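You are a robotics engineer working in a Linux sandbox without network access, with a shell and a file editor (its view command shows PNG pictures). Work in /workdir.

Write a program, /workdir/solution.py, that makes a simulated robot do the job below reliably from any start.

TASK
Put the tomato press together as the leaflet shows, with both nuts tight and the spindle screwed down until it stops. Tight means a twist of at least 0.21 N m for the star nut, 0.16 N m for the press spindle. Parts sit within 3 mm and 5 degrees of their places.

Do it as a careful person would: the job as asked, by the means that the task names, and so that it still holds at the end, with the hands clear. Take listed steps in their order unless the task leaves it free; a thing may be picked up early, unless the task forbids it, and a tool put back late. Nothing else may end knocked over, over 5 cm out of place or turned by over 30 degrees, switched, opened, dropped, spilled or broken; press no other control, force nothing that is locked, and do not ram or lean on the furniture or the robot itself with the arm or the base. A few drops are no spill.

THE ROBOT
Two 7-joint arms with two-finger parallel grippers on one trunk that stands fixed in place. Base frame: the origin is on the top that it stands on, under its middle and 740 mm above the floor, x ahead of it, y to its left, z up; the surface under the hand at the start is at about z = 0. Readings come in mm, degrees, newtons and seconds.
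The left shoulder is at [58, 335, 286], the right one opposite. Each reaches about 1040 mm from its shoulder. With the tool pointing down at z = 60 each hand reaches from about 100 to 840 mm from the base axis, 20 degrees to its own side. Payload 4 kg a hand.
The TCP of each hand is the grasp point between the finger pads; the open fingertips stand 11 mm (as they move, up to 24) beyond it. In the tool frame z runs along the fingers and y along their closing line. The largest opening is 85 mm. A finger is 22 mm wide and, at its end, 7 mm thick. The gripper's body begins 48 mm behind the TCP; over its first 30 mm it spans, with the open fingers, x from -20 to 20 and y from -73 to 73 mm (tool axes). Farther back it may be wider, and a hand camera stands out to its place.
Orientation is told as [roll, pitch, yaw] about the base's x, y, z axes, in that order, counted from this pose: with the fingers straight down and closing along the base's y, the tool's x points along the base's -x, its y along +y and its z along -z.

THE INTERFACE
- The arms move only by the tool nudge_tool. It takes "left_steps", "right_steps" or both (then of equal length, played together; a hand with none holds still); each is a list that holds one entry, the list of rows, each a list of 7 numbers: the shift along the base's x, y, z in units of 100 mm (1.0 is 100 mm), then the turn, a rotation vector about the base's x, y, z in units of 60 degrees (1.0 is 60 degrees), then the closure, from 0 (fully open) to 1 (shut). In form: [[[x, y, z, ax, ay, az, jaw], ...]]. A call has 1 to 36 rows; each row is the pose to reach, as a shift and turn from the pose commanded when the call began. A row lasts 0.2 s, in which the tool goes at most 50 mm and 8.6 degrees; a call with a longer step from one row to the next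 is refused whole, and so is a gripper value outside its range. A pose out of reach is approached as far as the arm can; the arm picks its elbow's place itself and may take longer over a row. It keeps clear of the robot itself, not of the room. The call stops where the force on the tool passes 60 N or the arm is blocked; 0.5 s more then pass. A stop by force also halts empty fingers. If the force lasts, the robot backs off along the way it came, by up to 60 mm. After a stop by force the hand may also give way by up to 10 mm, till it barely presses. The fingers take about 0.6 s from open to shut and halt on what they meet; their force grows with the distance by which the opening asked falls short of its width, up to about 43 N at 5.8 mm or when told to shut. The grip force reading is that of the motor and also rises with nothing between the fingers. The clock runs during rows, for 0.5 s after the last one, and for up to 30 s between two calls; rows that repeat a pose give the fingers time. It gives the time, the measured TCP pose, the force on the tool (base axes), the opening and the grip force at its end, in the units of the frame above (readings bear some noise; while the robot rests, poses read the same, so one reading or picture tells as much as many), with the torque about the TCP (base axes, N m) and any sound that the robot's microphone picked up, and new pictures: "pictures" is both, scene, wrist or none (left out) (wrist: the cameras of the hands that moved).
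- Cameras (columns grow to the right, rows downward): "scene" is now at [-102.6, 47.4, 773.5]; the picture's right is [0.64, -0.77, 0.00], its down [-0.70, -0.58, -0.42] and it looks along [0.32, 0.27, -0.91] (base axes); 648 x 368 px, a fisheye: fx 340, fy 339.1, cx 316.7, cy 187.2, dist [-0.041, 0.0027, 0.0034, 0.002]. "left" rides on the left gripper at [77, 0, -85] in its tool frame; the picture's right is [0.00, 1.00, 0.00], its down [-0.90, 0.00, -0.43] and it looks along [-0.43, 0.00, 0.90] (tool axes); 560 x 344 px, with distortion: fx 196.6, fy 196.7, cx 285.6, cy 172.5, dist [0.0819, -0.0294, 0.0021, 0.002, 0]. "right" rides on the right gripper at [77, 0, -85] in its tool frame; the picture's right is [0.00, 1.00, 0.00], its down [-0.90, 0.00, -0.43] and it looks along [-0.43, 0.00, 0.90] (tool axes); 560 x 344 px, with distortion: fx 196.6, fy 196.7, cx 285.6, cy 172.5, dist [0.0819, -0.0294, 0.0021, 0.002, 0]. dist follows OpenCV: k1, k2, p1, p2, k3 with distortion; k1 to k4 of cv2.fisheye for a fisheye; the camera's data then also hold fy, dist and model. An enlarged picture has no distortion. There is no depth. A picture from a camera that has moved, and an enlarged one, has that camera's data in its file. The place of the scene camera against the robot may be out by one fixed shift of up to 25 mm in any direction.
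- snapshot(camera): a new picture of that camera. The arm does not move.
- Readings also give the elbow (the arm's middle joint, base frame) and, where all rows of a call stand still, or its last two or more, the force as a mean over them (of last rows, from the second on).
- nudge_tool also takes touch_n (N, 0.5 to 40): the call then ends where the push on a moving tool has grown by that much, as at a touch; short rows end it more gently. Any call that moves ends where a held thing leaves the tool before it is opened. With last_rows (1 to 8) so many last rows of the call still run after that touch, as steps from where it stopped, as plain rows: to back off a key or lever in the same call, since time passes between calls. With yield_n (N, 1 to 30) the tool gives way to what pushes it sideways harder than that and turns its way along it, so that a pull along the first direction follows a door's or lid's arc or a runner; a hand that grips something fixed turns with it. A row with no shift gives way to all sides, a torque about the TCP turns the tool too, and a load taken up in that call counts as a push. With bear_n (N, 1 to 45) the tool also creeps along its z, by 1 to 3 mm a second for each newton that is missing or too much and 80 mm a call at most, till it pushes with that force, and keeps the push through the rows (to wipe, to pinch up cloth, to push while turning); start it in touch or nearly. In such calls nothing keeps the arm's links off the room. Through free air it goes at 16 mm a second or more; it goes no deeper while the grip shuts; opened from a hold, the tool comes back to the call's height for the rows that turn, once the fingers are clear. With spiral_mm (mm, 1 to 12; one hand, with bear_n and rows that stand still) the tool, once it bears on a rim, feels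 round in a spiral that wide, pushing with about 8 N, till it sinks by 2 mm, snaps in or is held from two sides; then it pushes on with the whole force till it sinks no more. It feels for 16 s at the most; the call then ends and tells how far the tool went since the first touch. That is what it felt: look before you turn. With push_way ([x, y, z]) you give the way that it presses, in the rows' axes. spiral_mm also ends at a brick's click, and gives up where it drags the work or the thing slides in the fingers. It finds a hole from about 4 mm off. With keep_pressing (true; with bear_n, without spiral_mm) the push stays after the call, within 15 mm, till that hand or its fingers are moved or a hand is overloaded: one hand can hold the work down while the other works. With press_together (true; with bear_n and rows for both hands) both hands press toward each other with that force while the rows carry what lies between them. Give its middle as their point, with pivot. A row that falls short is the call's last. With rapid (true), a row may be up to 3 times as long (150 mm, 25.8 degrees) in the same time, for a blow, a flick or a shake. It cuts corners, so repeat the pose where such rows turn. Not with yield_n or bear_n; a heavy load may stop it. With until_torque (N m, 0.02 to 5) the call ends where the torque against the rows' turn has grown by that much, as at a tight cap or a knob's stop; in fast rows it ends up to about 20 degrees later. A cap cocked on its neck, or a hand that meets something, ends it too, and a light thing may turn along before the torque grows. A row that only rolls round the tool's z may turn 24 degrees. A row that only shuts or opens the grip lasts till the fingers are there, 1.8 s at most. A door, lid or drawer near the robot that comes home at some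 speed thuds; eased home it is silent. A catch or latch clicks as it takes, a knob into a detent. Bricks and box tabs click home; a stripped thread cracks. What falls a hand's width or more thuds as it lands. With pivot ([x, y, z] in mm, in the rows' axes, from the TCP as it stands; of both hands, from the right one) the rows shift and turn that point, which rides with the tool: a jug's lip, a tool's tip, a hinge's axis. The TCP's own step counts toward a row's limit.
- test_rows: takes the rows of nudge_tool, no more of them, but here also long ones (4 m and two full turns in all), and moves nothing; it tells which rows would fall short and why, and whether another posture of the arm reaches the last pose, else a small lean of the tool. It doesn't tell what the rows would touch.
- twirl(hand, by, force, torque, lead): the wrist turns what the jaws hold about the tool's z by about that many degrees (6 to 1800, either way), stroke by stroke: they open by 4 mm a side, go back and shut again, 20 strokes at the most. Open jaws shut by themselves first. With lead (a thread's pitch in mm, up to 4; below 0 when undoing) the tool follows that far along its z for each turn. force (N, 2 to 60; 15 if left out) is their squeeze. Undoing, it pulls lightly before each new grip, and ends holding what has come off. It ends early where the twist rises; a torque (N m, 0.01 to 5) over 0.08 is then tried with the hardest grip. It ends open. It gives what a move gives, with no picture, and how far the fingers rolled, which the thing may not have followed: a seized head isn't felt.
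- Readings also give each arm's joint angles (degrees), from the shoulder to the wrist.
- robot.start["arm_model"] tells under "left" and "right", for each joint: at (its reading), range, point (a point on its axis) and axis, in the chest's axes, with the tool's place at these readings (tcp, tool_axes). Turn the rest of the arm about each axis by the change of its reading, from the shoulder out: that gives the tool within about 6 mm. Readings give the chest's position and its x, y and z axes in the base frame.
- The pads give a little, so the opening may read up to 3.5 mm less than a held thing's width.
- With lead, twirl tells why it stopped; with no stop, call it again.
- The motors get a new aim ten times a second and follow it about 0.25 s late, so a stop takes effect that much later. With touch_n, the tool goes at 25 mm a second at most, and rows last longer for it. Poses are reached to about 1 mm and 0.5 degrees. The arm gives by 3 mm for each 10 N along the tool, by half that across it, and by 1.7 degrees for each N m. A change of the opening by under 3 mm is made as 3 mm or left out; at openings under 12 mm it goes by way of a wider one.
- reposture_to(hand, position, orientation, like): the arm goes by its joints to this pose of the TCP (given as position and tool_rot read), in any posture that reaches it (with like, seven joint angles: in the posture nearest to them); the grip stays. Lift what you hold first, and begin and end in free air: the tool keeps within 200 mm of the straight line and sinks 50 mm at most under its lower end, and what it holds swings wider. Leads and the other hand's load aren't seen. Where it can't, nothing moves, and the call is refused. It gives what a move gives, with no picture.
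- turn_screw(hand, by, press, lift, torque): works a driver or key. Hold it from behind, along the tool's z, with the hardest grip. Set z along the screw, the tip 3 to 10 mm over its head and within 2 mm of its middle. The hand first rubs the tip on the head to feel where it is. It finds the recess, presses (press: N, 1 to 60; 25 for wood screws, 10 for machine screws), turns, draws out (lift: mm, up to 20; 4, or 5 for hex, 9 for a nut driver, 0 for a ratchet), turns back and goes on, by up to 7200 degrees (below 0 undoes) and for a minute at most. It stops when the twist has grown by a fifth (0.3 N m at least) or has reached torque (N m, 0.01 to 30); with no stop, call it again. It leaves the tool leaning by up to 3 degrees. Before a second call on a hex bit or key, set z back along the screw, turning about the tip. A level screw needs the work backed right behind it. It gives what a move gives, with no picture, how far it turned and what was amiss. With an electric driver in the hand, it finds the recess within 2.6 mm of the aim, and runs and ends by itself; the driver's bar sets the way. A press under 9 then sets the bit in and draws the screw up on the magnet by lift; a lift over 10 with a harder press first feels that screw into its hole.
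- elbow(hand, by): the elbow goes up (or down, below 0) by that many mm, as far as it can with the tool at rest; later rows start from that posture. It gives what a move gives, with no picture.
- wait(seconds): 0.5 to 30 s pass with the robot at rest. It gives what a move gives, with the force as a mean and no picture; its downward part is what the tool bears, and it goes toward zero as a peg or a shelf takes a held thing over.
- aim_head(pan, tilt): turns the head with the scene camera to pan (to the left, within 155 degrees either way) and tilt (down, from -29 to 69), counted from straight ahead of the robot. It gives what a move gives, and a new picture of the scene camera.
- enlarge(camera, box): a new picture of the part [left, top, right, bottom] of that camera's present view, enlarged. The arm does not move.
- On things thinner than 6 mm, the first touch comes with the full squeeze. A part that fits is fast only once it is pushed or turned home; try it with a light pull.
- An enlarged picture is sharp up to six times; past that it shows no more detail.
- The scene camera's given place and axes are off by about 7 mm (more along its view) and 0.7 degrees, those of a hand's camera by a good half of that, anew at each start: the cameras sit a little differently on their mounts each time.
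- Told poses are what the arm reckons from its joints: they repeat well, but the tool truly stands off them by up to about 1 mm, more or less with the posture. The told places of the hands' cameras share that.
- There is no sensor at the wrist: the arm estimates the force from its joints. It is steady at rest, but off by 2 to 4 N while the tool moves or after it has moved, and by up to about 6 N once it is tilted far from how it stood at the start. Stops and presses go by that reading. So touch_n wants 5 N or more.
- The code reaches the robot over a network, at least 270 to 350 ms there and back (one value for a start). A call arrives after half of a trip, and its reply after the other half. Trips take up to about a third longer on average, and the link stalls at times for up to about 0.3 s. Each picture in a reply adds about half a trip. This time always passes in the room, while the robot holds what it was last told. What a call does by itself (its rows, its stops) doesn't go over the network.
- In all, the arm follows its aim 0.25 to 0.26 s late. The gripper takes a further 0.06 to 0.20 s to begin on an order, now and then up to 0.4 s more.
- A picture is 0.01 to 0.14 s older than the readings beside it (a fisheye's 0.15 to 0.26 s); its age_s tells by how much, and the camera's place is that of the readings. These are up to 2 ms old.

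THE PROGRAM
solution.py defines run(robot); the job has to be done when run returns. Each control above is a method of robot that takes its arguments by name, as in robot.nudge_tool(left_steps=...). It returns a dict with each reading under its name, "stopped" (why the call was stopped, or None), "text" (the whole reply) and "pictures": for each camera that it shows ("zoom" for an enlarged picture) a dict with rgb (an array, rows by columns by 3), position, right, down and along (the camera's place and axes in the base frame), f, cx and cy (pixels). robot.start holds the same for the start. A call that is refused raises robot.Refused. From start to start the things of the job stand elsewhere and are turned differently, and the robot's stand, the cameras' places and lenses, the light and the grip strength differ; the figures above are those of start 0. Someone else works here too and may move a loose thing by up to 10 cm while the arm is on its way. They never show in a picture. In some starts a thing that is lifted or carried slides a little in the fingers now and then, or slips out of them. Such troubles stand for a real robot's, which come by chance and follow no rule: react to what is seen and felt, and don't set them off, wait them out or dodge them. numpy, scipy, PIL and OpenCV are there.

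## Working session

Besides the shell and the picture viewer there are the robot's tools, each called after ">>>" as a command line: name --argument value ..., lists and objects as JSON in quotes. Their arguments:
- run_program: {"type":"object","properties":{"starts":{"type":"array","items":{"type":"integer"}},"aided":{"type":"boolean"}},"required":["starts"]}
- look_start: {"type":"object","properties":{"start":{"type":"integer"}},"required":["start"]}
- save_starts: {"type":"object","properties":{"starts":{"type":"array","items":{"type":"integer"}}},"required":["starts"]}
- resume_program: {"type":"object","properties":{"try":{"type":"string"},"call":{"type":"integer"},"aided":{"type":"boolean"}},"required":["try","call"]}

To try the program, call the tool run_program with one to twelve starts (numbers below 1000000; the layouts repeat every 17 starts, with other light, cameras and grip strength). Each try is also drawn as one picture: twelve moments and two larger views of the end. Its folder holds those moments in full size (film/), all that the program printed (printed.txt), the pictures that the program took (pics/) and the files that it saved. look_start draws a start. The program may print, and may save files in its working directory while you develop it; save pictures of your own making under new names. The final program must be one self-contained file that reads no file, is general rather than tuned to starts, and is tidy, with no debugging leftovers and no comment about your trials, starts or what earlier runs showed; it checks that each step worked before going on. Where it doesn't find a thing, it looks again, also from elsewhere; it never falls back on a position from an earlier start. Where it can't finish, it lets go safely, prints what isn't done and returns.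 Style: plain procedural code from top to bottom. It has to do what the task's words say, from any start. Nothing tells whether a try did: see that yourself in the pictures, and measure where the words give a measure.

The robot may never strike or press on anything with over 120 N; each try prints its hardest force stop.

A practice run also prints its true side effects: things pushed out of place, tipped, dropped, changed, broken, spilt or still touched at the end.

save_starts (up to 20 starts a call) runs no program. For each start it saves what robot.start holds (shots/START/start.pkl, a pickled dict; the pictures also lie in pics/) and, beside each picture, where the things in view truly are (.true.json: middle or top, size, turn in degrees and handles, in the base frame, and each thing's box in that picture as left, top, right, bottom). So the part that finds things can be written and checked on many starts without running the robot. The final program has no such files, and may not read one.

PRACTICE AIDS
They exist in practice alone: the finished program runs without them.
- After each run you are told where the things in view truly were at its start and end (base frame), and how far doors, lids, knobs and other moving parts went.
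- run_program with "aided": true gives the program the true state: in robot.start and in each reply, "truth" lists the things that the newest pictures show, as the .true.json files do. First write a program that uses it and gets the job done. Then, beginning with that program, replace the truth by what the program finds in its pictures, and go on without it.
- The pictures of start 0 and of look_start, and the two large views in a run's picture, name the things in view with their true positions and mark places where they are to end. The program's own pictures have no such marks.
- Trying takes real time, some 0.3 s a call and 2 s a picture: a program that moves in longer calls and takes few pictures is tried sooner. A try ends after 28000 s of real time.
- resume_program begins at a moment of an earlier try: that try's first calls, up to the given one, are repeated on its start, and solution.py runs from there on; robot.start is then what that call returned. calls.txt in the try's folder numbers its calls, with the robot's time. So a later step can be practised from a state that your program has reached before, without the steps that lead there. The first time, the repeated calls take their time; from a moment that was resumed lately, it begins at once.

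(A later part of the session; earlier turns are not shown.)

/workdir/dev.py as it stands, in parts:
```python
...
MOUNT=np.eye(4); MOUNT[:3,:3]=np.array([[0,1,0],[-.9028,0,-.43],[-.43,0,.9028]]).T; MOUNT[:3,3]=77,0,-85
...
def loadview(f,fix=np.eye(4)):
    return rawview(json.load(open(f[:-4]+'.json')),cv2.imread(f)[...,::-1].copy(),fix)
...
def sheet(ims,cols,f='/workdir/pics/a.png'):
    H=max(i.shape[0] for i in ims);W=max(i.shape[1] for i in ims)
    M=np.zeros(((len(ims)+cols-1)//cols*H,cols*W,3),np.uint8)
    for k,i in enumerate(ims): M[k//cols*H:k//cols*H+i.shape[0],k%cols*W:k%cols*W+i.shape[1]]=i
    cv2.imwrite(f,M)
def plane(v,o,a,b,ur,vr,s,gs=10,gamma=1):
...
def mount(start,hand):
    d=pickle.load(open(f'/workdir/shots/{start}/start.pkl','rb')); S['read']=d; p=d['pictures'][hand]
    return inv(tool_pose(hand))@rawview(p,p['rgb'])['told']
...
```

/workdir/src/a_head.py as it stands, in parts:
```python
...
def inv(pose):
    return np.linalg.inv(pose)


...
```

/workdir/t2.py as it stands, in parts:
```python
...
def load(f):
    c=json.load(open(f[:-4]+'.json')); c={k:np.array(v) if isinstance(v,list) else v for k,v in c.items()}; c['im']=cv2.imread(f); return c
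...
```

```bash
cd /workdir && cat src/d_arm.py dev.py build.py mont.py
```

```text
# ---------------------------------------------------------------- the arms

SIDE = {'left': 1, 'right': -1}


def arm_foot(hand):
    return np.array(S['arm'][hand]['point'][0][:2])


def forward(hand, q):
    """Tool poses, joint places and joint axes for a stack of joint angles."""
    model = S['arm'][hand]
    rot = np.tile(np.eye(3), (len(q), 1, 1))
    move = np.tile(S['chest'], (len(q), 1))
    places, axes = [], []
    for j in range(7):
        axis, point = unit(np.array(model['axis'][j])), np.array(model['point'][j])
        places.append(rot @ point + move)
        axes.append(rot @ axis)
        a = np.radians(q[:, j] - model['at'][j])[:, None, None]
        cross = np.cross(np.eye(3), axis)
        rot = rot @ (np.eye(3) + np.sin(a) * cross + (1 - np.cos(a)) * (cross @ cross))
        move = places[-1] - rot @ point
    tool = np.tile(np.eye(4), (len(q), 1, 1))
    tool[:, :3, :3] = rot @ np.array(model['tool_axes']).T
    tool[:, :3, 3] = rot @ np.array(model['tcp']) + move
    return tool, np.stack(places, 1), np.stack(axes, 1)


def solve(hand, goals, q, rounds):
    """Joint angles for the goals by least joint motion from q, as the arm itself finds them."""
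    limits = np.array(S['arm'][hand]['range']) + [2, -2]
    limits[3, 0] = 14
    for n in range(rounds + 1):
        tool, places, axes = forward(hand, q)
        error = np.hstack([(goals[..., :3, 3] - tool[:, :3, 3]) / 300, np.radians(rotvec(tool, goals))])
        if n == rounds:
            return q, 300 * np.linalg.norm(error, axis=1), places
        jac = np.concatenate([np.cross(axes, tool[:, None, :3, 3] - places) / 300, axes], 2)
        step = (jac @ np.linalg.solve(np.swapaxes(jac, 1, 2) @ jac + 5e-4 * np.eye(6), error[..., None]))[..., 0]
        step *= np.minimum(1, 0.4 / np.maximum(np.abs(step).max(1, keepdims=True), 1e-9))
        q = np.clip(q + np.degrees(step), limits[:, 0], limits[:, 1])


def tool_pose(hand):
    pose = shift(*S['read'][hand + '_position'])
    pose[:3, :3] = Rotation.from_euler('xyz', S['read'][hand + '_tool_rot'], degrees=True).as_matrix() @ DOWN[:3, :3]
    return pose


def joints(hand):
    return np.array(S['read'][hand + '_joint angles'], float)


def gap(hand):
    return S['read'][hand + '_finger_gap']


def force(hand):
    return np.array(S['read'][hand + '_wrist_force'], float)


def line(a, b, mm=46.0, degrees=8.0):
    """Poses along the straight way from a to b, without a itself."""
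    rot = rotvec(a, b)
    count = int(max(1, np.ceil(distance(a, b) / mm), np.ceil(np.linalg.norm(rot) / degrees)))
    poses = []
    for part in np.arange(1, count + 1) / count:
        pose = twist(np.r_[0, 0, 0, np.radians(rot) * part]) @ a
        pose[:3, 3] = a[:3, 3] + part * (b[:3, 3] - a[:3, 3])
        poses.append(pose)
    return poses

import json,pickle,glob,sys,time,os
for _f in sorted(glob.glob('/workdir/src/[a-y]_*.py')): exec(compile(open(_f).read(),_f,'exec'))
np.set_printoptions(precision=2,suppress=True,linewidth=170)
MOUNT=np.eye(4); MOUNT[:3,:3]=np.array([[0,1,0],[-.9028,0,-.43],[-.43,0,.9028]]).T; MOUNT[:3,3]=77,0,-85
def rawview(p,rgb,fix=np.eye(4),opening=85.2):
    cam=np.eye(4); cam[:3,:3]=np.array([p['right'],p['down'],p['along']]).T; cam[:3,3]=p['position']
    c=cam@fix
    return dict(told=cam,eye=c[:3,3],axes=c[:3,:3],f=p['f'],centre=np.array([p['cx'],p['cy']])-.5,tone=tones(rgb),rgb=rgb,blocks=[(hand_solids(opening)[:7],cam@inv(MOUNT))])
def loadview(f,fix=np.eye(4)):
    return rawview(json.load(open(f[:-4]+'.json')),cv2.imread(f)[...,::-1].copy(),fix)
def setfix(v,fix):
    c=v['told']@fix; v['eye']=c[:3,3]; v['axes']=c[:3,:3]
def overlay(v,items,sc=2,others=(),gamma=1):
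    im=cv2.resize((255*(v['rgb'][...,::-1]/255.)**gamma).astype('u1'),None,fx=sc,fy=sc,interpolation=cv2.INTER_CUBIC)
    for n,(sh,pose) in enumerate(items):
        i=shown_edges(sh,pose,v,others); px=project(v,apply(pose,sh['points'][i]))[0]
        for p in (px+.5)*sc-.5: cv2.circle(im,(int(round(p[0])),int(round(p[1]))),1,[(0,255,0),(255,255,0),(255,0,255),(0,255,255)][n%4],-1)
    return im
def sheet(ims,cols,f='/workdir/pics/a.png'):
    H=max(i.shape[0] for i in ims);W=max(i.shape[1] for i in ims)
    M=np.zeros(((len(ims)+cols-1)//cols*H,cols*W,3),np.uint8)
    for k,i in enumerate(ims): M[k//cols*H:k//cols*H+i.shape[0],k%cols*W:k%cols*W+i.shape[1]]=i
    cv2.imwrite(f,M)
def plane(v,o,a,b,ur,vr,s,gs=10,gamma=1):
    U,V=np.meshgrid(np.arange(ur[0],ur[1],1/s),np.arange(vr[0],vr[1],1/s))
    im=lookup(v['rgb'][...,::-1].copy(),project(v,np.array(o)+U[...,None]*np.array(a)+V[...,None]*np.array(b))[0])
    im=(255*(im/255.)**gamma).astype('u1'); g=im.copy()
    for x in range(-600,600,gs):
        cv2.line(g,(int((x-ur[0])*s),0),(int((x-ur[0])*s),5000),(0,255,255),1);cv2.line(g,(0,int((x-vr[0])*s)),(5000,int((x-vr[0])*s)),(0,255,255),1)
    im=cv2.addWeighted(im,.75,g,.25,0)
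    for x in range(-600,600,gs):
        cv2.putText(im,str(x),(int((x-ur[0])*s)-8,10),0,.33,(255,255,0));cv2.putText(im,str(x),(0,int((x-vr[0])*s)+3),0,.33,(255,255,0))
    return im
from scipy.optimize import least_squares
import builtins
def parfit(build,par,free,views,fixes=None,reaches=(4,3,2,1.5,1,.7,.7),verbose=True):
    """build(par)->[(shape,pose)]; fixes: name->list of views whose hand-eye twist is par[name+i]"""
    G=globals(); par=dict(par)
    def setcams(p):
        for n,vs in (fixes or {}).items():
            for v in vs: setfix(v,twist(np.array([p[n+str(i)] for i in range(6)])*np.repeat([1,np.pi/180],3)))
    for reach in reaches:
        rec=[]; G['round']=lambda x:(rec.append(builtins.round(x)),rec[-1])[1]
        items=build(par); setcams(par); obs=[]
        for v in views:
            for n,(sh,pose) in enumerate(items):
                if 'only' in v and n not in v['only']: continue
                i=shown_edges(sh,pose,v,[(s['solids'],q) for m,(s,q) in enumerate(items) if m!=n and 'only' not in v])
                if len(i)<3: continue
                px,nm,off,cl,dp=find_edges(v,apply(pose,sh['points'][i]),sh['along'][i]@pose[:3,:3].T,reach)
                obs.append((v,n,i,px+nm*off[:,None],nm,np.sqrt(cl)*dp/v['f']))
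        def res(x):
            p=dict(par,**dict(zip(free,x))); it=iter(rec); G['round']=lambda x:next(it)
            items=build(p); setcams(p)
            return np.concatenate([((project(v,apply(items[n][1],items[n][0]['points'][i]))[0]-px)*nm).sum(1)*w for v,n,i,px,nm,w in obs]+[(x-x0)*.05])
        x0=np.array([par[k] for k in free],float)
        r=least_squares(res,x0,loss='cauchy',f_scale=reach/5,max_nfev=6,diff_step=None)
        par.update(zip(free,r.x)); del G['round']
    setcams(par)
    if verbose: print('med',np.median(np.abs(r.fun)).round(3),{k:float(np.round(par[k],2)) for k in free})
    return par
def mount(start,hand):
    d=pickle.load(open(f'/workdir/shots/{start}/start.pkl','rb')); S['read']=d; p=d['pictures'][hand]
    return inv(tool_pose(hand))@rawview(p,p['rgb'])['told']
def six(p,n): return twist(np.array([p[n+str(i)] for i in range(6)])*np.repeat([1,np.pi/180],3))
def fingers(p):
    L=[]
    for s in (1,-1):
        m=np.array([1,s,1])
        for pts in ([[p['px'],p['yi'],6],[p['px'],p['yi'],p['zb']],[p['px'],p['yo'],p['zb']],[p['px'],p['yo'],6]],
                    [[-p['fx'],p['fy'],6],[-p['fx'],p['fy'],-24]],[[6,p['fy'],p['zt']],[-6,p['fy'],p['zt']]],
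                    [[p['mx'],0,p['mv']],[p['mx'],p['m1'],p['mz']],[p['mx'],p['m2'],p['mz']],[p['mx'],p['m2']+.1,p['mz']-3]]):
            L.append((np.array(pts)*m,X))
    return make_shape([cuboid(-1,1,-1,1,-200,-199,'dark','')],L,1.5)
import re,sys
def expand(f):
    s=open(f).read()
    m=re.match(r"exec\((.*)\)\n",s)
    if m: s=eval(m.group(1))+s[m.end():]
    return s
open('solution.py','w').write(expand(sys.argv[1]))
import sys,cv2,numpy as np
# mont.py out cols scale files...
out,cols,sc=sys.argv[1],int(sys.argv[2]),float(sys.argv[3])
fs=sys.argv[4:]
ims=[cv2.imread(f) for f in fs]
ims=[cv2.resize(i,None,fx=sc,fy=sc,interpolation=cv2.INTER_AREA if sc<1 else cv2.INTER_CUBIC) for i in ims]
H=max(i.shape[0] for i in ims);W=max(i.shape[1] for i in ims)
rows=(len(ims)+cols-1)//cols
M=np.zeros((rows*H,cols*W,3),np.uint8)
for k,i in enumerate(ims):
    y,x=k//cols*H,k%cols*W
    M[y:y+i.shape[0],x:x+i.shape[1]]=i
    cv2.putText(M,fs[k].split('/')[-1][:-4],(x+3,y+12),0,0.4,(0,255,255),1)
cv2.imwrite(out,M); print(M.shape)
```

```bash
cd /workdir && cat t4.py t7.py t9.py t10.py t11.py lst.py; python3 lst.py | head -150
```

```text
exec(open('src/a_head.py').read()+open('src/d_arm.py').read())
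import pickle,time
def drive(hand,poses,jaw=0.):
    while poses:
        a=tool_pose(hand); n=0
        while n<min(36,len(poses)) and angle(a,poses[n])<170: n+=1
        rows=[list((p[:3,3]-a[:3,3])/100)+list(rotvec(a,p)/60)+[jaw] for p in poses[:n]]
        r=S['read']=S['robot'].nudge_tool(**{hand+'_steps':[rows]})
        if r['stopped']: print('STOP',r['stopped'])
        last=poses[n-1]; poses=poses[n:]
    S['log'].append((hand,np.round(tool_pose(hand)[:3,3]-last[:3,3],1).tolist(),round(float(angle(tool_pose(hand),last)),1),joints(hand).tolist(),r['t']))
def polar(hand,az,r,z,ln,roll=0):
    return shift(*arm_foot(hand),0)@turn(Z,az)@shift(r,0,z)@turn(Y,-ln)@turn(Z,180+roll)@DOWN
def sweep(hand,a,b):
    a=np.array(a,float);b=np.array(b,float);d=np.abs(b-a)
    n=int(np.ceil(max((np.hypot(np.radians(d[0])*max(a[1],b[1]),d[1])+d[2])/44,(abs(b[0]-a[0]+b[4]-a[4])+d[3])/7.5,1)))
    drive(hand,[polar(hand,*(a+(b-a)*(i+1)/n)) for i in range(n)])
def shot(hand,box,tag):
    p=S['robot'].enlarge(camera=hand,box=box)['pictures']['zoom']
    p['rgb']=cv2.imencode('.png',p['rgb'])[1]
    S['pics'].append(dict(p,hand=hand,tool=tool_pose(hand),gap=gap(hand),tag=tag))
def state(hand):
    T=tool_pose(hand); d=T[:2,3]-arm_foot(hand); az=heading(d)
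    return [az,np.linalg.norm(d),T[2,3],0,wrap(heading(T[:3,0])-az)]
def run(robot):
    S.update(robot=robot,read=robot.start,arm=robot.start['arm_model'],chest=np.array(robot.start['chest position']),pics=[],log=[])
    for hand,looks in (('right',[(60,450,400,12,0),(15,450,400,5,0),(-40,330,420,0,0)]),('left',[(115,430,400,8,0),(80,450,400,20,0),(45,450,400,20,0),(10,450,400,12,0),(-30,450,400,5,0)])):
        cur=state(hand)
        shot(hand,[0,0,560,344],'start')
        up=cur[:2]+[400]+cur[3:]
        sweep(hand,cur,up); cur=up
        for k,l in enumerate(looks):
            sweep(hand,cur,l); cur=l
            shot(hand,[0,0,560,344],'survey')
            if k==0: shot(hand,[135,150,435,334],'fingers')
    pickle.dump({k:S[k] for k in ('pics','log','arm','chest')},open('survey.pkl','wb'))
exec(open('src/a_head.py').read()+open('src/d_arm.py').read())
import pickle,time
def drive(hand,poses,jaw=0.):
    while poses:
        a=tool_pose(hand); n=0
        while n<min(36,len(poses)) and angle(a,poses[n])<170: n+=1
        rows=[list((p[:3,3]-a[:3,3])/100)+list(rotvec(a,p)/60)+[jaw] for p in poses[:n]]
        r=S['read']=S['robot'].nudge_tool(**{hand+'_steps':[rows]})
        if r['stopped']: print('STOP',r['stopped'])
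        last=poses[n-1]; poses=poses[n:]
    S['log'].append((hand,np.round(tool_pose(hand)[:3,3]-last[:3,3],1).tolist(),round(float(angle(tool_pose(hand),last)),1),joints(hand).tolist(),r['t']))
def polar(hand,az,r,z,ln,roll=0):
    return shift(*arm_foot(hand),0)@turn(Z,az)@shift(r,0,z)@turn(Y,-ln)@turn(Z,180+roll)@DOWN
def sweep(hand,a,b):
    a=np.array(a,float);b=np.array(b,float);d=np.abs(b-a)
    n=int(np.ceil(max((np.hypot(np.radians(d[0])*max(a[1],b[1]),d[1])+d[2])/44,(abs(b[0]-a[0]+b[4]-a[4])+d[3])/7.5,1)))
    drive(hand,[polar(hand,*(a+(b-a)*(i+1)/n)) for i in range(n)])
def shot(hand,box,tag):
    p=S['robot'].enlarge(camera=hand,box=box)['pictures']['zoom']
    p['rgb']=cv2.imencode('.png',p['rgb'])[1]
    S['pics'].append(dict(p,hand=hand,tool=tool_pose(hand),gap=gap(hand),tag=tag))
def state(hand):
    T=tool_pose(hand); d=T[:2,3]-arm_foot(hand); az=heading(d)
    return [az,np.linalg.norm(d),T[2,3],0,wrap(heading(T[:3,0])-az)]

def repost(hand,T):
    az=heading(T[:2,3]-arm_foot(hand))
    q0=np.array([[-SIDE[hand]*az+d,30,e,90,0,60,q7] for q7 in (-120,0,120) for d,e in ((0,0),(30,40),(-30,-40))],float)
    q,e,_=solve(hand,T,q0,40); k=np.argmin(e*20+np.abs(q-joints(hand)).max(1)+np.abs(q[:,2])*.5)
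    if e[k]>3: print('unreach',T[:3,3].round(),e[k]); return False
    try: S['read']=S['robot'].reposture_to(hand=hand,position=T[:3,3].tolist(),orientation=Rotation.from_matrix(T[:3,:3]@DOWN[:3,:3]).as_euler('xyz',degrees=True).tolist(),like=q[k].tolist())
    except S['robot'].Refused as x: print('refused',x); return False
    return True
def aim(target,dist,yaw,tilt):
    T=turn(Z,yaw)@turn(Y,25.47-tilt)@DOWN
    T[:3,3]=np.array(target,float)-dist*(T[:3,:3]@[-.43,0,.903])-T[:3,:3]@[77,0,-85]
    return T
def zbox(k): return [int(296-280/k),int(176-172/k),int(296+280/k),int(176+172/k)]
def see(hand,tag,target,dist,yaw,tilt,k):
    T=aim(target,dist,yaw,tilt)
    a=tool_pose(hand); ps=line(a,shift(0,0,max(0,230-a[2,3]))@a); b=shift(0,0,max(0,230-T[2,3]))@T
    ps+=line(ps[-1],b)+line(b,T); q=joints(hand)[None]; ok=True
    for p in ps:
        q,e,_=solve(hand,p,q,4); ok=ok and e[0]<2
    if ok: drive(hand,ps)
    else:
        drive(hand,line(a,shift(0,0,max(0,230-a[2,3]))@a))
        if not repost(hand,b): return
        drive(hand,line(b,T))
    for kk in np.atleast_1d(k): shot(hand,zbox(kk),tag)
def run(robot):
    S.update(robot=robot,read=robot.start,arm=robot.start['arm_model'],chest=np.array(robot.start['chest position']),pics=[],log=[])
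    h='right'
    shot(h,[135,150,435,334],'fingers')
    see(h,'plate',[218,26,30],200,60,60,2.6)
    see(h,'plate',[218,26,30],200,60,0,2.6)
    see(h,'block',[382,30,25],180,60,62,4.5)
    see(h,'holder',[346,141,20],180,40,55,3.5)
    see(h,'holder',[346,141,20],200,40,0,3.5)
    see(h,'nut',[326,248,10],160,60,68,6)
    see(h,'spindle',[508,212,20],170,40,55,3)
    see(h,'spindle',[508,212,20],190,60,10,3)
    repost(h,polar(h,0,330,380,0))
    h='left'
    shot(h,[135,150,435,334],'fingers')
    see(h,'stave',[42,905,5],150,70,45,2.5)
    see(h,'stave',[42,905,5],170,70,5,2.5)
    see(h,'rack',[215,790,15],300,70,45,2)
    see(h,'yoke',[355,770,30],300,20,55,1.8)
    see(h,'yoke',[355,770,30],300,20,5,1.8)
    B=[266,490,25]
    see(h,'base',B,300,0,10,[1.6,3])
    see(h,'base',B,280,90,30,[1.6,3])
    see(h,'base',B,280,180,35,[1.6,3])
    see(h,'base',B,280,180,0,[1.6,3])
    see(h,'base',[266,490,50],300,-150,62,[1.6,3])
    see(h,'post',[266,360,70],190,-130,62,[2])
    see(h,'spindle',[508,212,20],190,-40,40,3)
    see(h,'leaflet',[550,600,130],420,20,50,[1,2])
    pickle.dump({k:S[k] for k in ('pics','log','arm','chest')},open('survey.pkl','wb'))
from dev import *
D='runs/008_start11/pics/%03d_zoom.png'
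V=[loadview(D%k) for k in (44,45,50,51,56,57,62,63,66,67,69)]
def base(p):
    rim=ring(p['R'],p['zr'],24,-75)[:-1]; rin=ring(p['Ri'],p['zr'],24,-75)[:-1]
    lines=[(rim,Z),(rin,Z),(closed(ring(p['wo']/np.cos(np.pi/10),p['zw'],10)),Z)]
    for k in range(10):
        T=turn(Z,18+36*k)
        lines+=[(apply(T,np.array([[p['wi'],-p['hw'],p['zw']],[p['wi'],p['hw'],p['zw']]])),Z),(apply(T,closed(oblong(p['ti'],p['to'],-p['tw'],p['tw'],p['zt']))),Z)]
    for s in (1,-1):
        lines+=[(np.array([[s*23.3,-87,p['zr']],[s*p['sw'],-p['sl'],p['zr']]]),Z)]
    so=[drum(p['R']-3,0,p['zr']-.3,'red','',corners=24)]
    for s in (1,-1):
        so+=[cuboid(s*92,s*p['el'],-p['ew'],p['ew'],0,p['ez'],'red','h'),drum(p['pr'],p['ez'],p['pz'],None,'sh',s*p['px'],16),drum(p['sr'],p['pz'],p['sz'],None,'sh',s*p['px'],12)]
    return [(make_shape(so,lines),shift(p['x'],p['y'],0)@turn(Z,p['yaw']))]
par=dict(R=90,Ri=86,zr=28,wo=71.5,wi=69,hw=18,zw=34,ti=52,to=54,tw=13,zt=34,sw=11,sl=113,el=151,ew=22,ez=8,pr=10,pz=86,px=135,sr=4,sz=112,x=278,y=490,yaw=-90,**{'c%d'%i:0 for i in range(6)})
par=parfit(base,par,['x','y','yaw','zr','zw','zt']+['c%d'%i for i in range(6)],V,{'c':V},(6,4,3))
par=parfit(base,par,[k for k in par if k not in('hw','el')],V,{'c':V},(3,2,1.5,1,.7))
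sheet([overlay(V[k],base(par),1.25) for k in (0,3,5,7,9,10)],2)
pickle.dump(par,open('basepar.pkl','wb'))
exec(open('t9.py').read().split('par=dict')[0])
par=pickle.load(open('basepar.pkl','rb')); par['R']=92
par=parfit(base,par,[k for k in par if k not in('hw','el')],V,{'c':V},(1.5,1,.7))
fix=twist(np.array([par['c%d'%i] for i in range(6)])*np.repeat([1,np.pi/180],3)); np.save('fix008L.npy',fix)
W=[loadview(D%k,fix) for k in (30,)]
v=W[0]; v['blocks']=[]; tool=v['told']@inv(MOUNT)
sh=make_shape([cuboid(-11,11,s*42.6,s*49.6,-26.5,11,'dark') for s in (1,-1)],step=2)
a=overlay(v,[(sh,tool)],2.4,gamma=.6)
d=pickle.load(open('runs/007_start4/survey.pkl','rb')); P=[p for p in d['pics'] if p['tag']=='fingers']
ims=[cv2.resize(overlay(dict(rawview(p,cv2.imdecode(p['rgb'],1)),blocks=[]),[(sh,p['tool'])],1.2,gamma=.6),None,fx=1,fy=1) for p in P]
sheet([a,np.hstack(ims)],1)
for p in P: print(inv(p['tool'])@rawview(p,cv2.imdecode(p['rgb'],1))['told'])
from dev import *
D='runs/008_start11/pics/%03d_zoom.png'
fix=np.load('fix008L.npy'); v=loadview(D%30,fix); v['blocks']=[]; tool=v['told']@inv(mount(11,'left'))
p=dict(px=11,yi=43.5,yo=49.2,zb=-26.5,fx=11,fy=42.6,zt=11,mx=14.5,mv=-49,mz=-47,m1=8,m2=15,**{'c%d'%i:0 for i in range(6)})
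p=parfit(lambda p:[(fingers(p),tool)],p,['yi','yo','zb','fx','zt','mv','mz','m1','m2'],[v],None,(3,2,1,.7,.5))
print(fit(fingers(p),tool,[v],[3,3,3,.5,.5,.5],reaches=(1,.7,.5))[0]@inv(tool)); print(inv(tool)@fit(fingers(p),tool,[v],[3,3,3,.5,.5,.5],reaches=(1,.7,.5))[0])
pickle.dump(p,open('fingpar.pkl','wb'))
ims=[overlay(v,[(fingers(p),tool)],1.25,gamma=.6)]
d=pickle.load(open('runs/007_start4/survey.pkl','rb')); P=[(rawview(q,cv2.imdecode(q['rgb'],1)),q['tool']) for q in d['pics'] if q['tag']=='fingers']
v=loadview(D%1); P.append((v,v['told']@inv(mount(11,'right'))))
for v,tool in P:
    v['blocks']=[]
    T,s=fit(fingers(p),tool,[v],[4,4,4,.5,.5,.5],reaches=(6,5,4,3,2,1.2,.8,.5,.5))
    fx=inv(v['told'])@tool@inv(T)@v['told']; print(s,fx[:3,3],rotvec(np.eye(4),fx)); ims.append(overlay(v,[(fingers(p),T)],1.25,gamma=.6))
np.save('fix008R.npy',fx)
sheet(ims,2)
import json,pickle,sys
for s in range(17):
    T={}
    for c in ['scene','left','right']:
        for t in json.load(open(f'shots/{s}/pics/000_{c}.true.json'))['things']:
            T[(t['name'],tuple(t['centre']))]=t
    d=pickle.load(open(f'shots/{s}/start.pkl','rb'))
    print('START',s,d['left_position'],d['right_position'],d['head pan, tilt'],d['chest position'])
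    for k,t in sorted(T.items()):
        print('   ',t['name'],t['centre'],t['size'] if 'stave' not in t['name'] else '',t['yaw'],t['tilt'],t['foot_top_z'],{a:b for a,b in t.items() if a not in('name','centre','size','yaw','tilt','foot_top_z','box')} or '')
START 0 [470.1, 618.9, 288.6] [376.4, 8.8, 268.5] [39.5, 65.2] [-0.1, 0.1, 285.8]
    basket hoop [230.0, 361.0, 8.0] [148.0, 148.0, 16.0] -96.0 0 [0.0, 17.0] 
    basket stave [10.0, 999.0, 5.0]  133.0 90 [0.0, 10.0] 
    basket stave [35.0, 890.0, 5.0]  -133.0 90 [0.0, 10.0] 
    basket stave [291.0, 1078.0, 5.0]  65.0 90 [0.0, 10.0] 
    basket stave [315.0, 952.0, 10.0]  -141.0 90 [0.0, 20.0] 
    basket stave [352.0, 1081.0, 11.0]  0.0 90 [0.0, 21.0] 
    basket stave [357.0, 960.0, 5.0]  -132.0 90 [0.0, 10.0] 
    basket stave [384.0, 699.0, 50.0]  117.0 0 [0.0, 100.0] 
    basket stave [390.0, 1029.0, 5.0]  7.0 90 [0.0, 10.0] 
    basket stave [393.0, 845.0, 5.0]  146.0 90 [0.0, 10.0] 
    basket stave [434.0, 787.0, 5.0]  21.0 90 [0.0, 10.0] 
    press base [209.0, 643.0, 56.0] [302.0, 204.0, 112.0] -95.0 0 [0.0, 112.0] 
    press yoke [197.0, 1166.0, 32.0] [300.0, 30.0, 64.0] 6.0 0 [0.0, 64.0] 
    pressing plate [67.0, 215.0, 34.0] [101.0, 101.0, 68.0] 88.0 0 [0.0, 68.0] 
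    star nut [368.0, 607.0, 11.0] [30.0, 30.0, 22.0] 131.0 0 [0.0, 22.0] 
    thrust block [234.0, 164.0, 23.0] [40.0, 40.0, 45.0] 86.0 0 [0.0, 45.0] 
START 1 [421.3, 468.8, 341.0] [375.6, 22.5, 337.6] [44.3, 68.4] [-0.0, -0.0, 286.0]
    basket hoop [187.0, 147.0, 8.0] [148.0, 148.0, 16.0] -137.0 0 [0.0, 17.0] 
    basket stave [346.0, 504.0, 5.0]  23.0 90 [0.0, 10.0] 
    basket stave [479.0, 619.0, 5.0]  123.0 90 [0.0, 10.0] 
    basket stave [522.0, 233.0, 5.0]  127.0 90 [0.0, 10.0] 
    basket stave [573.0, 428.0, 50.0]  -70.0 0 [0.0, 100.0] 
    basket stave [675.0, 524.0, 50.0]  -98.0 0 [0.0, 100.0] 
    basket stave [702.0, 701.0, 5.0]  -124.0 90 [0.0, 10.0] 
    basket stave [706.0, 415.0, 5.0]  -94.0 90 [0.0, 10.0] 
    basket stave [716.0, 390.0, 14.0]  168.0 80 [-1.0, 28.0] 
    basket stave [746.0, 450.0, 5.0]  89.0 90 [0.0, 10.0] 
    basket stave [766.0, 370.0, 5.0]  -11.0 90 [0.0, 10.0] 
    press base [393.0, 300.0, 56.0] [302.0, 204.0, 112.0] -135.0 0 [0.0, 112.0] 
    press yoke [654.0, 435.0, 32.0] [300.0, 30.0, 64.0] -135.0 0 [0.0, 64.0] 
    pressing plate [-77.0, 125.0, 34.0] [101.0, 101.0, 68.0] -62.0 0 [0.0, 68.0] 
    star nut [100.0, -8.0, 11.0] [30.0, 30.0, 22.0] 48.0 0 [0.0, 22.0] 
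    thrust block [192.0, -138.0, 23.0] [40.0, 40.0, 45.0] 167.0 0 [0.0, 45.0] 
START 2 [434.0, 572.3, 295.5] [371.3, 62.4, 257.8] [18.8, 68.8] [0.1, -0.0, 285.9]
    basket hoop [100.0, 167.0, 8.0] [148.0, 148.0, 16.0] -144.0 0 [0.0, 17.0] 
    basket stave [304.0, 619.0, 5.0]  -92.0 90 [0.0, 10.0] 
    basket stave [340.0, 707.0, 50.0]  -98.0 0 [0.0, 100.0] 
    basket stave [370.0, 559.0, 5.0]  -69.0 90 [0.0, 10.0] 
    basket stave [437.0, 770.0, 5.0]  86.0 90 [0.0, 10.0] 
    basket stave [501.0, 447.0, 21.0]  -123.0 70 [-1.0, 44.0] 
    basket stave [598.0, 362.0, 5.0]  56.0 90 [0.0, 10.0] 
    basket stave [614.0, 721.0, 5.0]  -178.0 90 [0.0, 10.0] 
    basket stave [685.0, 605.0, 5.0]  -168.0 90 [0.0, 10.0] 
    basket stave [720.0, 313.0, 5.0]  -140.0 90 [0.0, 10.0] 
    basket stave [774.0, 434.0, 5.0]  126.0 90 [0.0, 10.0] 
    press base [322.0, 300.0, 56.0] [302.0, 204.0, 112.0] -135.0 0 [0.0, 112.0] 
    press yoke [583.0, 435.0, 32.0] [300.0, 30.0, 64.0] -135.0 0 [0.0, 64.0] 
    pressing plate [-133.0, 194.0, 34.0] [101.0, 101.0, 68.0] 53.0 0 [0.0, 68.0] 
    star nut [480.0, 193.0, 11.0] [30.0, 30.0, 22.0] -38.0 0 [0.0, 22.0] 
    thrust block [48.0, -111.0, 23.0] [40.0, 40.0, 45.0] -86.0 0 [0.0, 45.0] 
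START 3 [442.8, 579.3, 330.3] [374.5, 37.3, 302.3] [37.2, 68.8] [0.1, 0.0, 285.7]
    basket hoop [186.0, 73.0, 8.0] [148.0, 148.0, 16.0] -134.0 0 [0.0, 17.0] 
    basket stave [352.0, 494.0, 5.0]  165.0 90 [0.0, 10.0] 
    basket stave [414.0, 568.0, 50.0]  70.0 0 [0.0, 100.0] 
    basket stave [417.0, 697.0, 5.0]  -44.0 90 [0.0, 10.0] 
    basket stave [513.0, 387.0, 31.0]  149.0 90 [26.0, 36.0] 
    basket stave [566.0, 610.0, 5.0]  111.0 90 [0.0, 10.0] 
    basket stave [580.0, 199.0, 5.0]  -57.0 90 [0.0, 10.0] 
    basket stave [604.0, 400.0, 5.0]  -66.0 90 [0.0, 10.0] 
    basket stave [709.0, 642.0, 5.0]  32.0 90 [0.0, 10.0] 
    basket stave [726.0, 264.0, 5.0]  -152.0 90 [0.0, 10.0] 
    basket stave [800.0, 574.0, 5.0]  150.0 90 [0.0, 10.0] 
    press base [393.0, 229.0, 56.0] [302.0, 204.0, 112.0] -135.0 0 [0.0, 112.0] 
    press yoke [654.0, 364.0, 32.0] [300.0, 30.0, 64.0] -135.0 0 [0.0, 64.0] 
    pressing plate [65.0, -150.0, 34.0] [101.0, 101.0, 68.0] -37.0 0 [0.0, 68.0] 
    star nut [477.0, 104.0, 11.0] [30.0, 30.0, 22.0] -161.0 0 [0.0, 22.0] 
    thrust block [390.0, 30.0, 23.0] [40.0, 40.0, 45.0] 33.0 0 [0.0, 45.0] 
START 4 [422.0, 623.4, 308.9] [373.1, 51.6, 260.7] [40.4, 61.0] [-0.1, -0.1, 285.8]
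    basket hoop [-96.0, 142.0, 8.0] [148.0, 148.0, 16.0] -48.0 0 [0.0, 17.0] 
    basket stave [50.0, 437.0, 5.0]  84.0 90 [0.0, 10.0] 
    basket stave [225.0, 513.0, 50.0]  77.0 0 [0.0, 100.0] 
    basket stave [234.0, 395.0, 5.0]  -112.0 90 [0.0, 10.0] 
    basket stave [318.0, 481.0, 5.0]  123.0 90 [0.0, 10.0] 
    basket stave [342.0, 566.0, 5.0]  161.0 90 [0.0, 10.0] 
    basket stave [419.0, 399.0, 30.0]  -141.0 71 [8.0, 52.0] 
    basket stave [430.0, 328.0, 5.0]  137.0 90 [0.0, 10.0] 
    basket stave [532.0, 645.0, 5.0]  108.0 90 [0.0, 10.0] 
    basket stave [571.0, 487.0, 5.0]  128.0 90 [0.0, 10.0] 
    basket stave [604.0, 236.0, 5.0]  -166.0 90 [0.0, 10.0] 
    press base [252.0, 229.0, 56.0] [302.0, 204.0, 112.0] -135.0 0 [0.0, 112.0] 
    press yoke [544.0, 331.0, 32.0] [300.0, 30.0, 64.0] -148.0 0 [0.0, 64.0] 
    pressing plate [-125.0, -80.0, 34.0] [101.0, 101.0, 68.0] 106.0 0 [0.0, 68.0] 
    star nut [421.0, 136.0, 11.0] [30.0, 30.0, 22.0] -122.0 0 [0.0, 22.0] 
    thrust block [49.0, -231.0, 23.0] [40.0, 40.0, 45.0] -66.0 0 [0.0, 45.0] 
START 5 [67.6, 679.9, 312.7] [376.6, 2.2, 330.2] [35.6, 68.8] [0.1, -0.0, 285.8]
    basket hoop [240.0, 280.0, 8.0] [148.0, 148.0, 16.0] -90.0 0 [0.0, 17.0] 
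    basket stave [40.0, 806.0, 5.0]  5.0 90 [0.0, 10.0] 
    basket stave [76.0, 978.0, 5.0]  -150.0 90 [0.0, 10.0] 
    basket stave [81.0, 638.0, 5.0]  91.0 90 [0.0, 10.0] 
    basket stave [84.0, 496.0, 5.0]  -124.0 90 [0.0, 10.0] 
    basket stave [300.0, 782.0, 5.0]  -152.0 90 [0.0, 10.0] 
    basket stave [349.0, 1041.0, 5.0]  174.0 90 [0.0, 10.0] 
    basket stave [421.0, 609.0, 5.0]  152.0 90 [0.0, 10.0] 
    basket stave [423.0, 504.0, 5.0]  6.0 90 [0.0, 10.0] 
    basket stave [431.0, 761.0, 5.0]  90.0 90 [0.0, 10.0] 
    basket stave [517.0, 853.0, 5.0]  43.0 90 [0.0, 10.0] 
    press base [266.0, 540.0, 56.0] [302.0, 204.0, 112.0] -90.0 0 [0.0, 112.0] 
    press yoke [355.0, 820.0, 32.0] [300.0, 30.0, 64.0] -90.0 0 [0.0, 64.0] 
    pressing plate [169.0, 80.0, 34.0] [101.0, 101.0, 68.0] -170.0 0 [0.0, 68.0] 
    star nut [360.0, 76.0, 11.0] [30.0, 30.0, 22.0] 136.0 0 [0.0, 22.0] 
    thrust block [519.0, 206.0, 23.0] [40.0, 40.0, 45.0] -10.0 0 [0.0, 45.0] 
START 6 [467.7, 506.3, 290.7] [376.4, 3.3, 287.8] [41.5, 65.3] [0.1, -0.0, 285.9]
    basket hoop [286.0, 283.0, 8.0] [148.0, 148.0, 16.0] -98.0 0 [0.0, 17.0] 
    basket stave [-4.0, 862.0, 5.0]  -70.0 90 [0.0, 10.0] 
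    basket stave [32.0, 511.0, 5.0]  149.0 90 [0.0, 10.0] 
    basket stave [36.0, 658.0, 5.0]  48.0 90 [0.0, 10.0] 
    basket stave [103.0, 884.0, 10.0]  20.0 90 [0.0, 20.0] 
    basket stave [120.0, 782.0, 5.0]  -149.0 90 [0.0, 10.0] 
    basket stave [129.0, 945.0, 5.0]  1.0 90 [0.0, 10.0] 
    basket stave [242.0, 642.0, 5.0]  79.0 90 [0.0, 10.0] 
    basket stave [266.0, 942.0, 5.0]  76.0 90 [0.0, 10.0] 
    basket stave [427.0, 675.0, 5.0]  173.0 90 [0.0, 10.0] 
    basket stave [491.0, 832.0, 5.0]  162.0 90 [0.0, 10.0] 
    press base [274.0, 492.0, 56.0] [302.0, 204.0, 112.0] 178.0 0 [0.0, 112.0] 
    press yoke [355.0, 770.0, 32.0] [300.0, 30.0, 64.0] -90.0 0 [0.0, 64.0] 
    pressing plate [149.0, 13.0, 34.0] [101.0, 101.0, 68.0] 141.0 0 [0.0, 68.0] 
    star nut [130.0, 271.0, 11.0] [30.0, 30.0, 22.0] 109.0 0 [0.0, 22.0] 
    thrust block [40.0, 201.0, 23.0] [40.0, 40.0, 45.0] 168.0 0 [0.0, 45.0] 
START 7 [439.1, 610.8, 297.0] [375.5, 4.2, 314.7] [4.8, 65.3] [0.0, -0.0, 285.7]
    basket hoop [117.0, 189.0, 8.0] [148.0, 148.0, 16.0] -131.0 0 [0.0, 17.0] 
    basket stave [370.0, 568.0, 5.0]  46.0 90 [0.0, 10.0] 
    basket stave [373.0, 137.0, 5.0]  -121.0 90 [0.0, 10.0] 
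    basket stave [495.0, 676.0, 5.0]  -32.0 90 [0.0, 10.0] 
    basket stave [588.0, 281.0, 5.0]  -3.0 90 [0.0, 10.0] 
    basket stave [625.0, 788.0, 5.0]  -150.0 90 [0.0, 10.0] 
    basket stave [659.0, 536.0, 13.0]  -56.0 81 [-1.0, 27.0] 
    basket stave [687.0, 402.0, 5.0]  -5.0 90 [0.0, 10.0] 
    basket stave [711.0, 559.0, 5.0]  104.0 90 [0.0, 10.0] 
    basket stave [817.0, 536.0, 50.0]  -129.0 0 [0.0, 100.0] 
    basket stave [836.0, 580.0, 5.0]  -160.0 90 [0.0, 10.0] 
    press base [393.0, 300.0, 56.0] [302.0, 204.0, 112.0] -135.0 0 [0.0, 112.0] 
    press yoke [654.0, 435.0, 32.0] [300.0, 30.0, 64.0] -135.0 0 [0.0, 64.0] 
    pressing plate [-65.0, 144.0, 34.0] [101.0, 101.0, 68.0] -135.0 0 [0.0, 68.0] 
    star nut [326.0, 63.0, 11.0] [30.0, 30.0, 22.0] -116.0 0 [0.0, 22.0] 
    thrust block [104.0, -187.0, 23.0] [40.0, 40.0, 45.0] 16.0 0 [0.0, 45.0] 
START 8 [62.4, 676.5, 353.8] [372.2, 54.7, 285.6] [25.2, 43.1] [-0.1, 0.0, 285.7]
    basket hoop [214.0, 205.0, 8.0] [148.0, 148.0, 16.0] -86.0 0 [0.0, 17.0] 
    basket stave [87.0, 593.0, 5.0]  36.0 90 [0.0, 10.0] 
    basket stave [101.0, 465.0, 5.0]  -135.0 90 [0.0, 10.0] 
    basket stave [129.0, 736.0, 5.0]  169.0 90 [0.0, 10.0] 
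    basket stave [132.0, 917.0, 5.0]  5.0 90 [0.0, 10.0] 
    basket stave [156.0, 1006.0, 5.0]  124.0 90 [0.0, 10.0] 
    basket stave [310.0, 771.0, 5.0]  170.0 90 [0.0, 10.0] 
    basket stave [317.0, 740.0, 15.0]  23.0 90 [10.0, 20.0] 
    basket stave [405.0, 605.0, 5.0]  175.0 90 [0.0, 10.0] 
    basket stave [413.0, 511.0, 50.0]  168.0 0 [0.0, 100.0] 
    basket stave [457.0, 649.0, 50.0]  104.0 0 [0.0, 100.0] 
    press base [266.0, 490.0, 56.0] [302.0, 204.0, 112.0] -90.0 0 [0.0, 112.0] 
    press yoke [410.0, 833.0, 32.0] [300.0, 30.0, 64.0] 87.0 0 [0.0, 64.0] Exception ignored on flushing sys.stdout:
BrokenPipeError: [Errno 32] Broken pipe
```

View /workdir/start0/pics/000_scene.png

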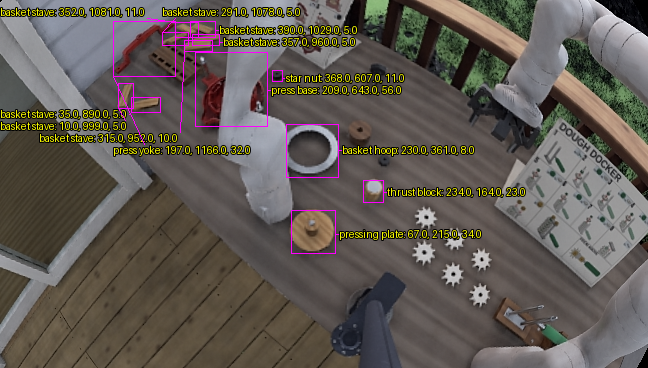

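```bash
cd /workdir && D=runs/008_start11/pics; python3 mont.py pics/a.png 3 1 $D/006_zoom.png $D/011_zoom.png $D/016_zoom.png $D/019_zoom.png $D/023_zoom.png $D/025_zoom.png $D/072_zoom.png $D/030_zoom.png $D/032_zoom.png $D/036_zoom.png $D/039_zoom.png $D/041_zoom.png; ls $D | grep png | tr '\n' ' '
```

```text
(1376, 1680, 3)
000_left.png 000_right.png 000_scene.png 001_zoom.png 006_zoom.png 011_zoom.png 016_zoom.png 019_zoom.png 023_zoom.png 025_zoom.png 030_zoom.png 032_zoom.png 036_zoom.png 039_zoom.png 041_zoom.png 044_zoom.png 045_zoom.png 050_zoom.png 051_zoom.png 056_zoom.png 057_zoom.png 062_zoom.png 063_zoom.png 066_zoom.png 067_zoom.png 069_zoom.png 072_zoom.png 
```

View /workdir/pics/a.png

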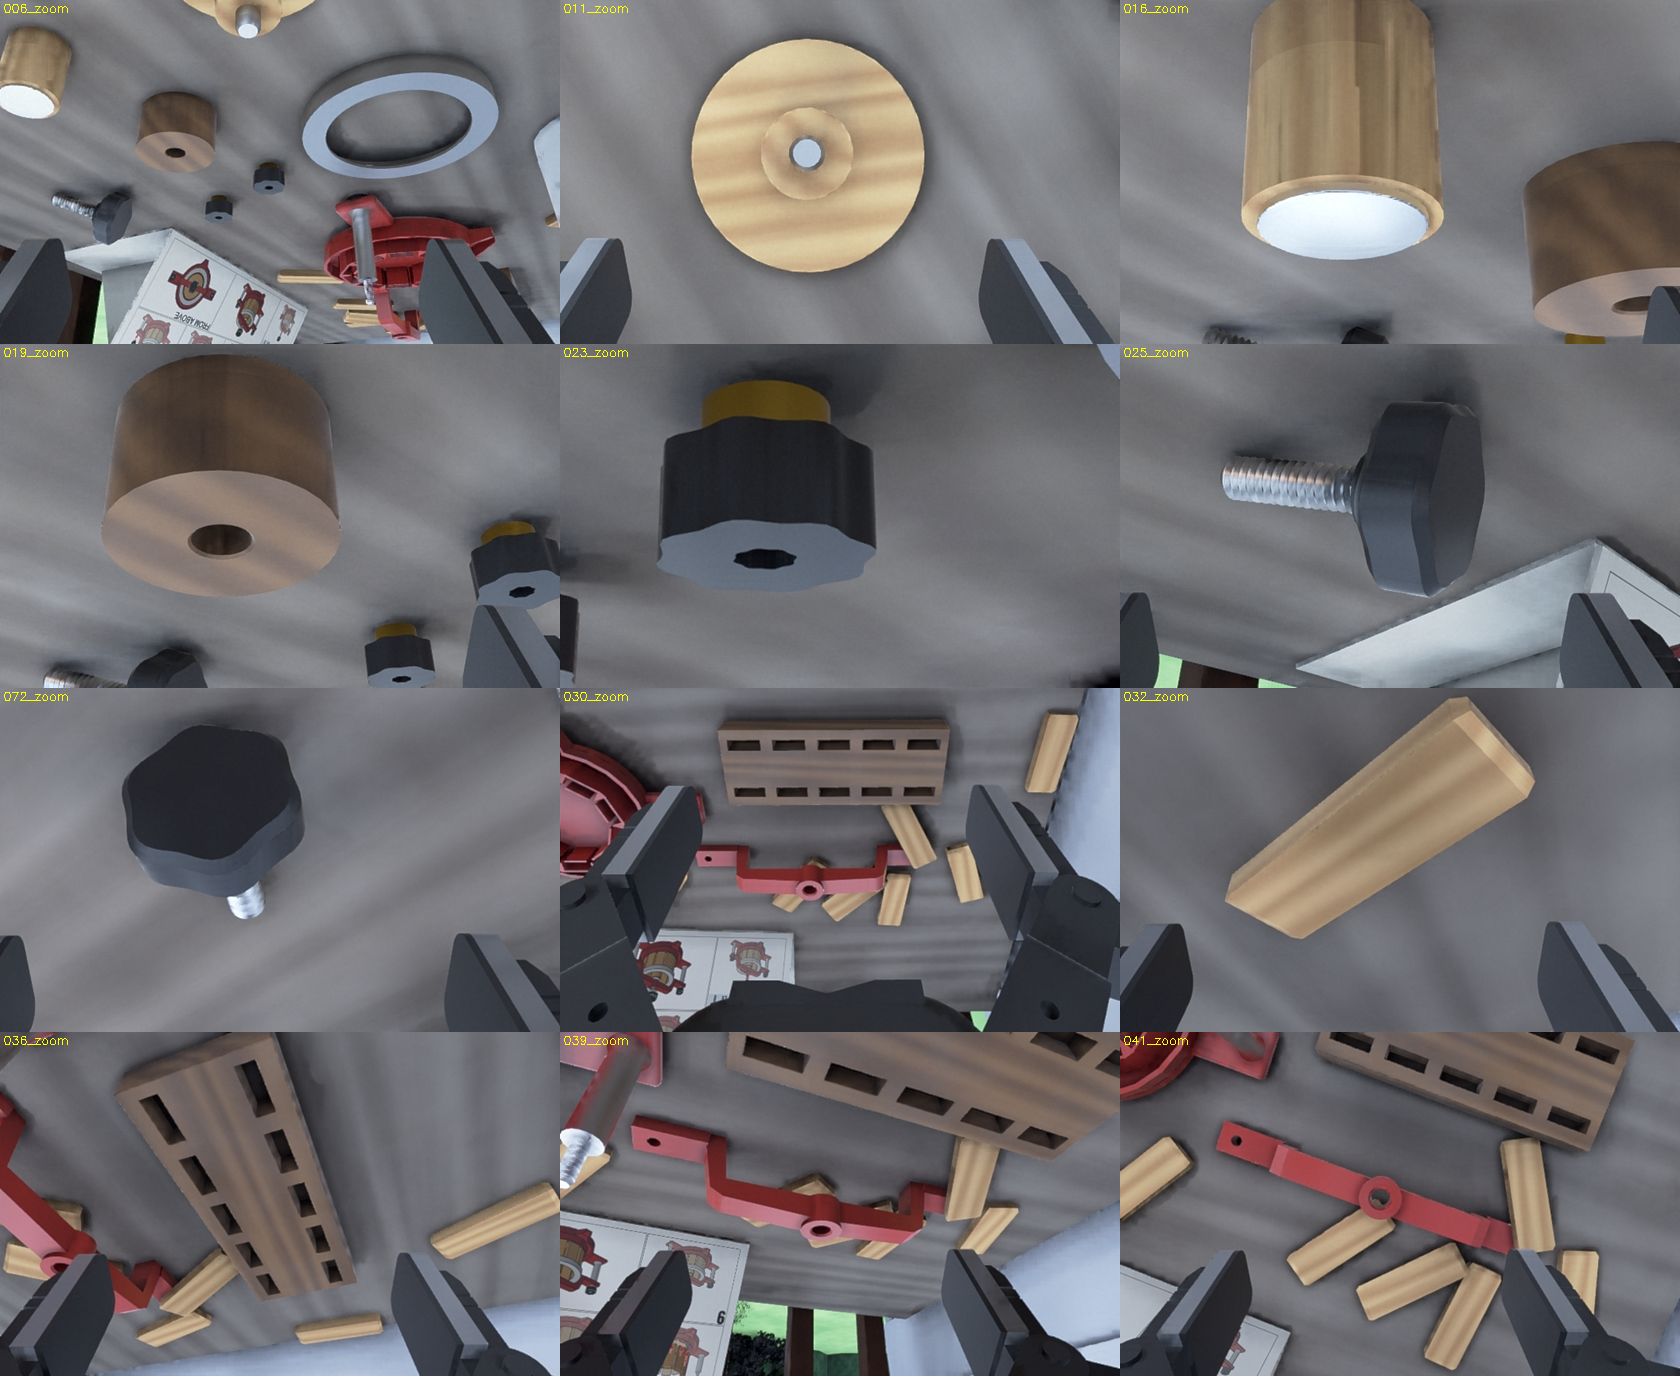

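```bash
cd /workdir && cat > t12.py <<'EOF'
from dev import *
D='runs/008_start11/pics/%03d_zoom.png'
par=pickle.load(open('basepar.pkl','rb')); print({k:round(float(v),2) for k,v in par.items()})
fix=np.load('fix008L.npy'); v=loadview(D%30,fix); v['blocks']=[]; M=mount(11,'left'); print(M, MOUNT); tool=v['told']@inv(M)
print(tool, v['f'],v['centre'])
print(open('runs/008_start11/calls.txt').read()[:3000].split('\n')[27:32])
o=tool[:3,3]; ax=tool[:3,:3]
a=plane(v,o+11*ax[:,0],ax[:,1],-ax[:,2],(-70,70),(-20,70),8,gs=5,gamma=.55)
b=cv2.resize((255*(v['rgb'][...,::-1]/255.)**.55).astype('u1'),None,fx=2,fy=2,interpolation=cv2.INTER_CUBIC)
sheet([a,b],1)
EOF
python3 t12.py
```

```text
{'R': 87.72, 'Ri': 87.72, 'zr': 32.32, 'wo': 70.07, 'wi': 67.5, 'hw': 18.0, 'zw': 42.5, 'ti': 51.95, 'to': 54.87, 'tw': 13.24, 'zt': 42.38, 'sw': 9.49, 'sl': 113.15, 'el': 151.0, 'ew': 22.47, 'ez': 13.56, 'pr': 9.01, 'pz': 88.38, 'px': 134.98, 'sr': 3.87, 'sz': 112.1, 'x': 274.87, 'y': 489.24, 'yaw': -90.14, 'c0': 2.32, 'c1': 3.71, 'c2': -0.49, 'c3': -0.01, 'c4': 0.08, 'c5': 0.36}
[[ -0.    -0.9   -0.43  78.3 ]
 [  1.    -0.    -0.    -0.4 ]
 [  0.    -0.43   0.9  -85.1 ]
 [  0.     0.     0.     1.  ]] [[  0.    -0.9   -0.43  77.  ]
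 [  1.     0.     0.     0.  ]
 [  0.    -0.43   0.9  -85.  ]
 [  0.     0.     0.     1.  ]]
[[ -1.   -0.   -0.   70.6]
 [  0.    1.    0.  805.9]
 [ -0.    0.   -1.  298.9]
 [  0.    0.    0.    1. ]] 380.2 [281.5  43.5]
['28 63.8 s enlarge', '29 67.4 s nudge_tool', '30 67.7 s enlarge', '31 70.9 s nudge_tool', '32 71.3 s enlarge']
```

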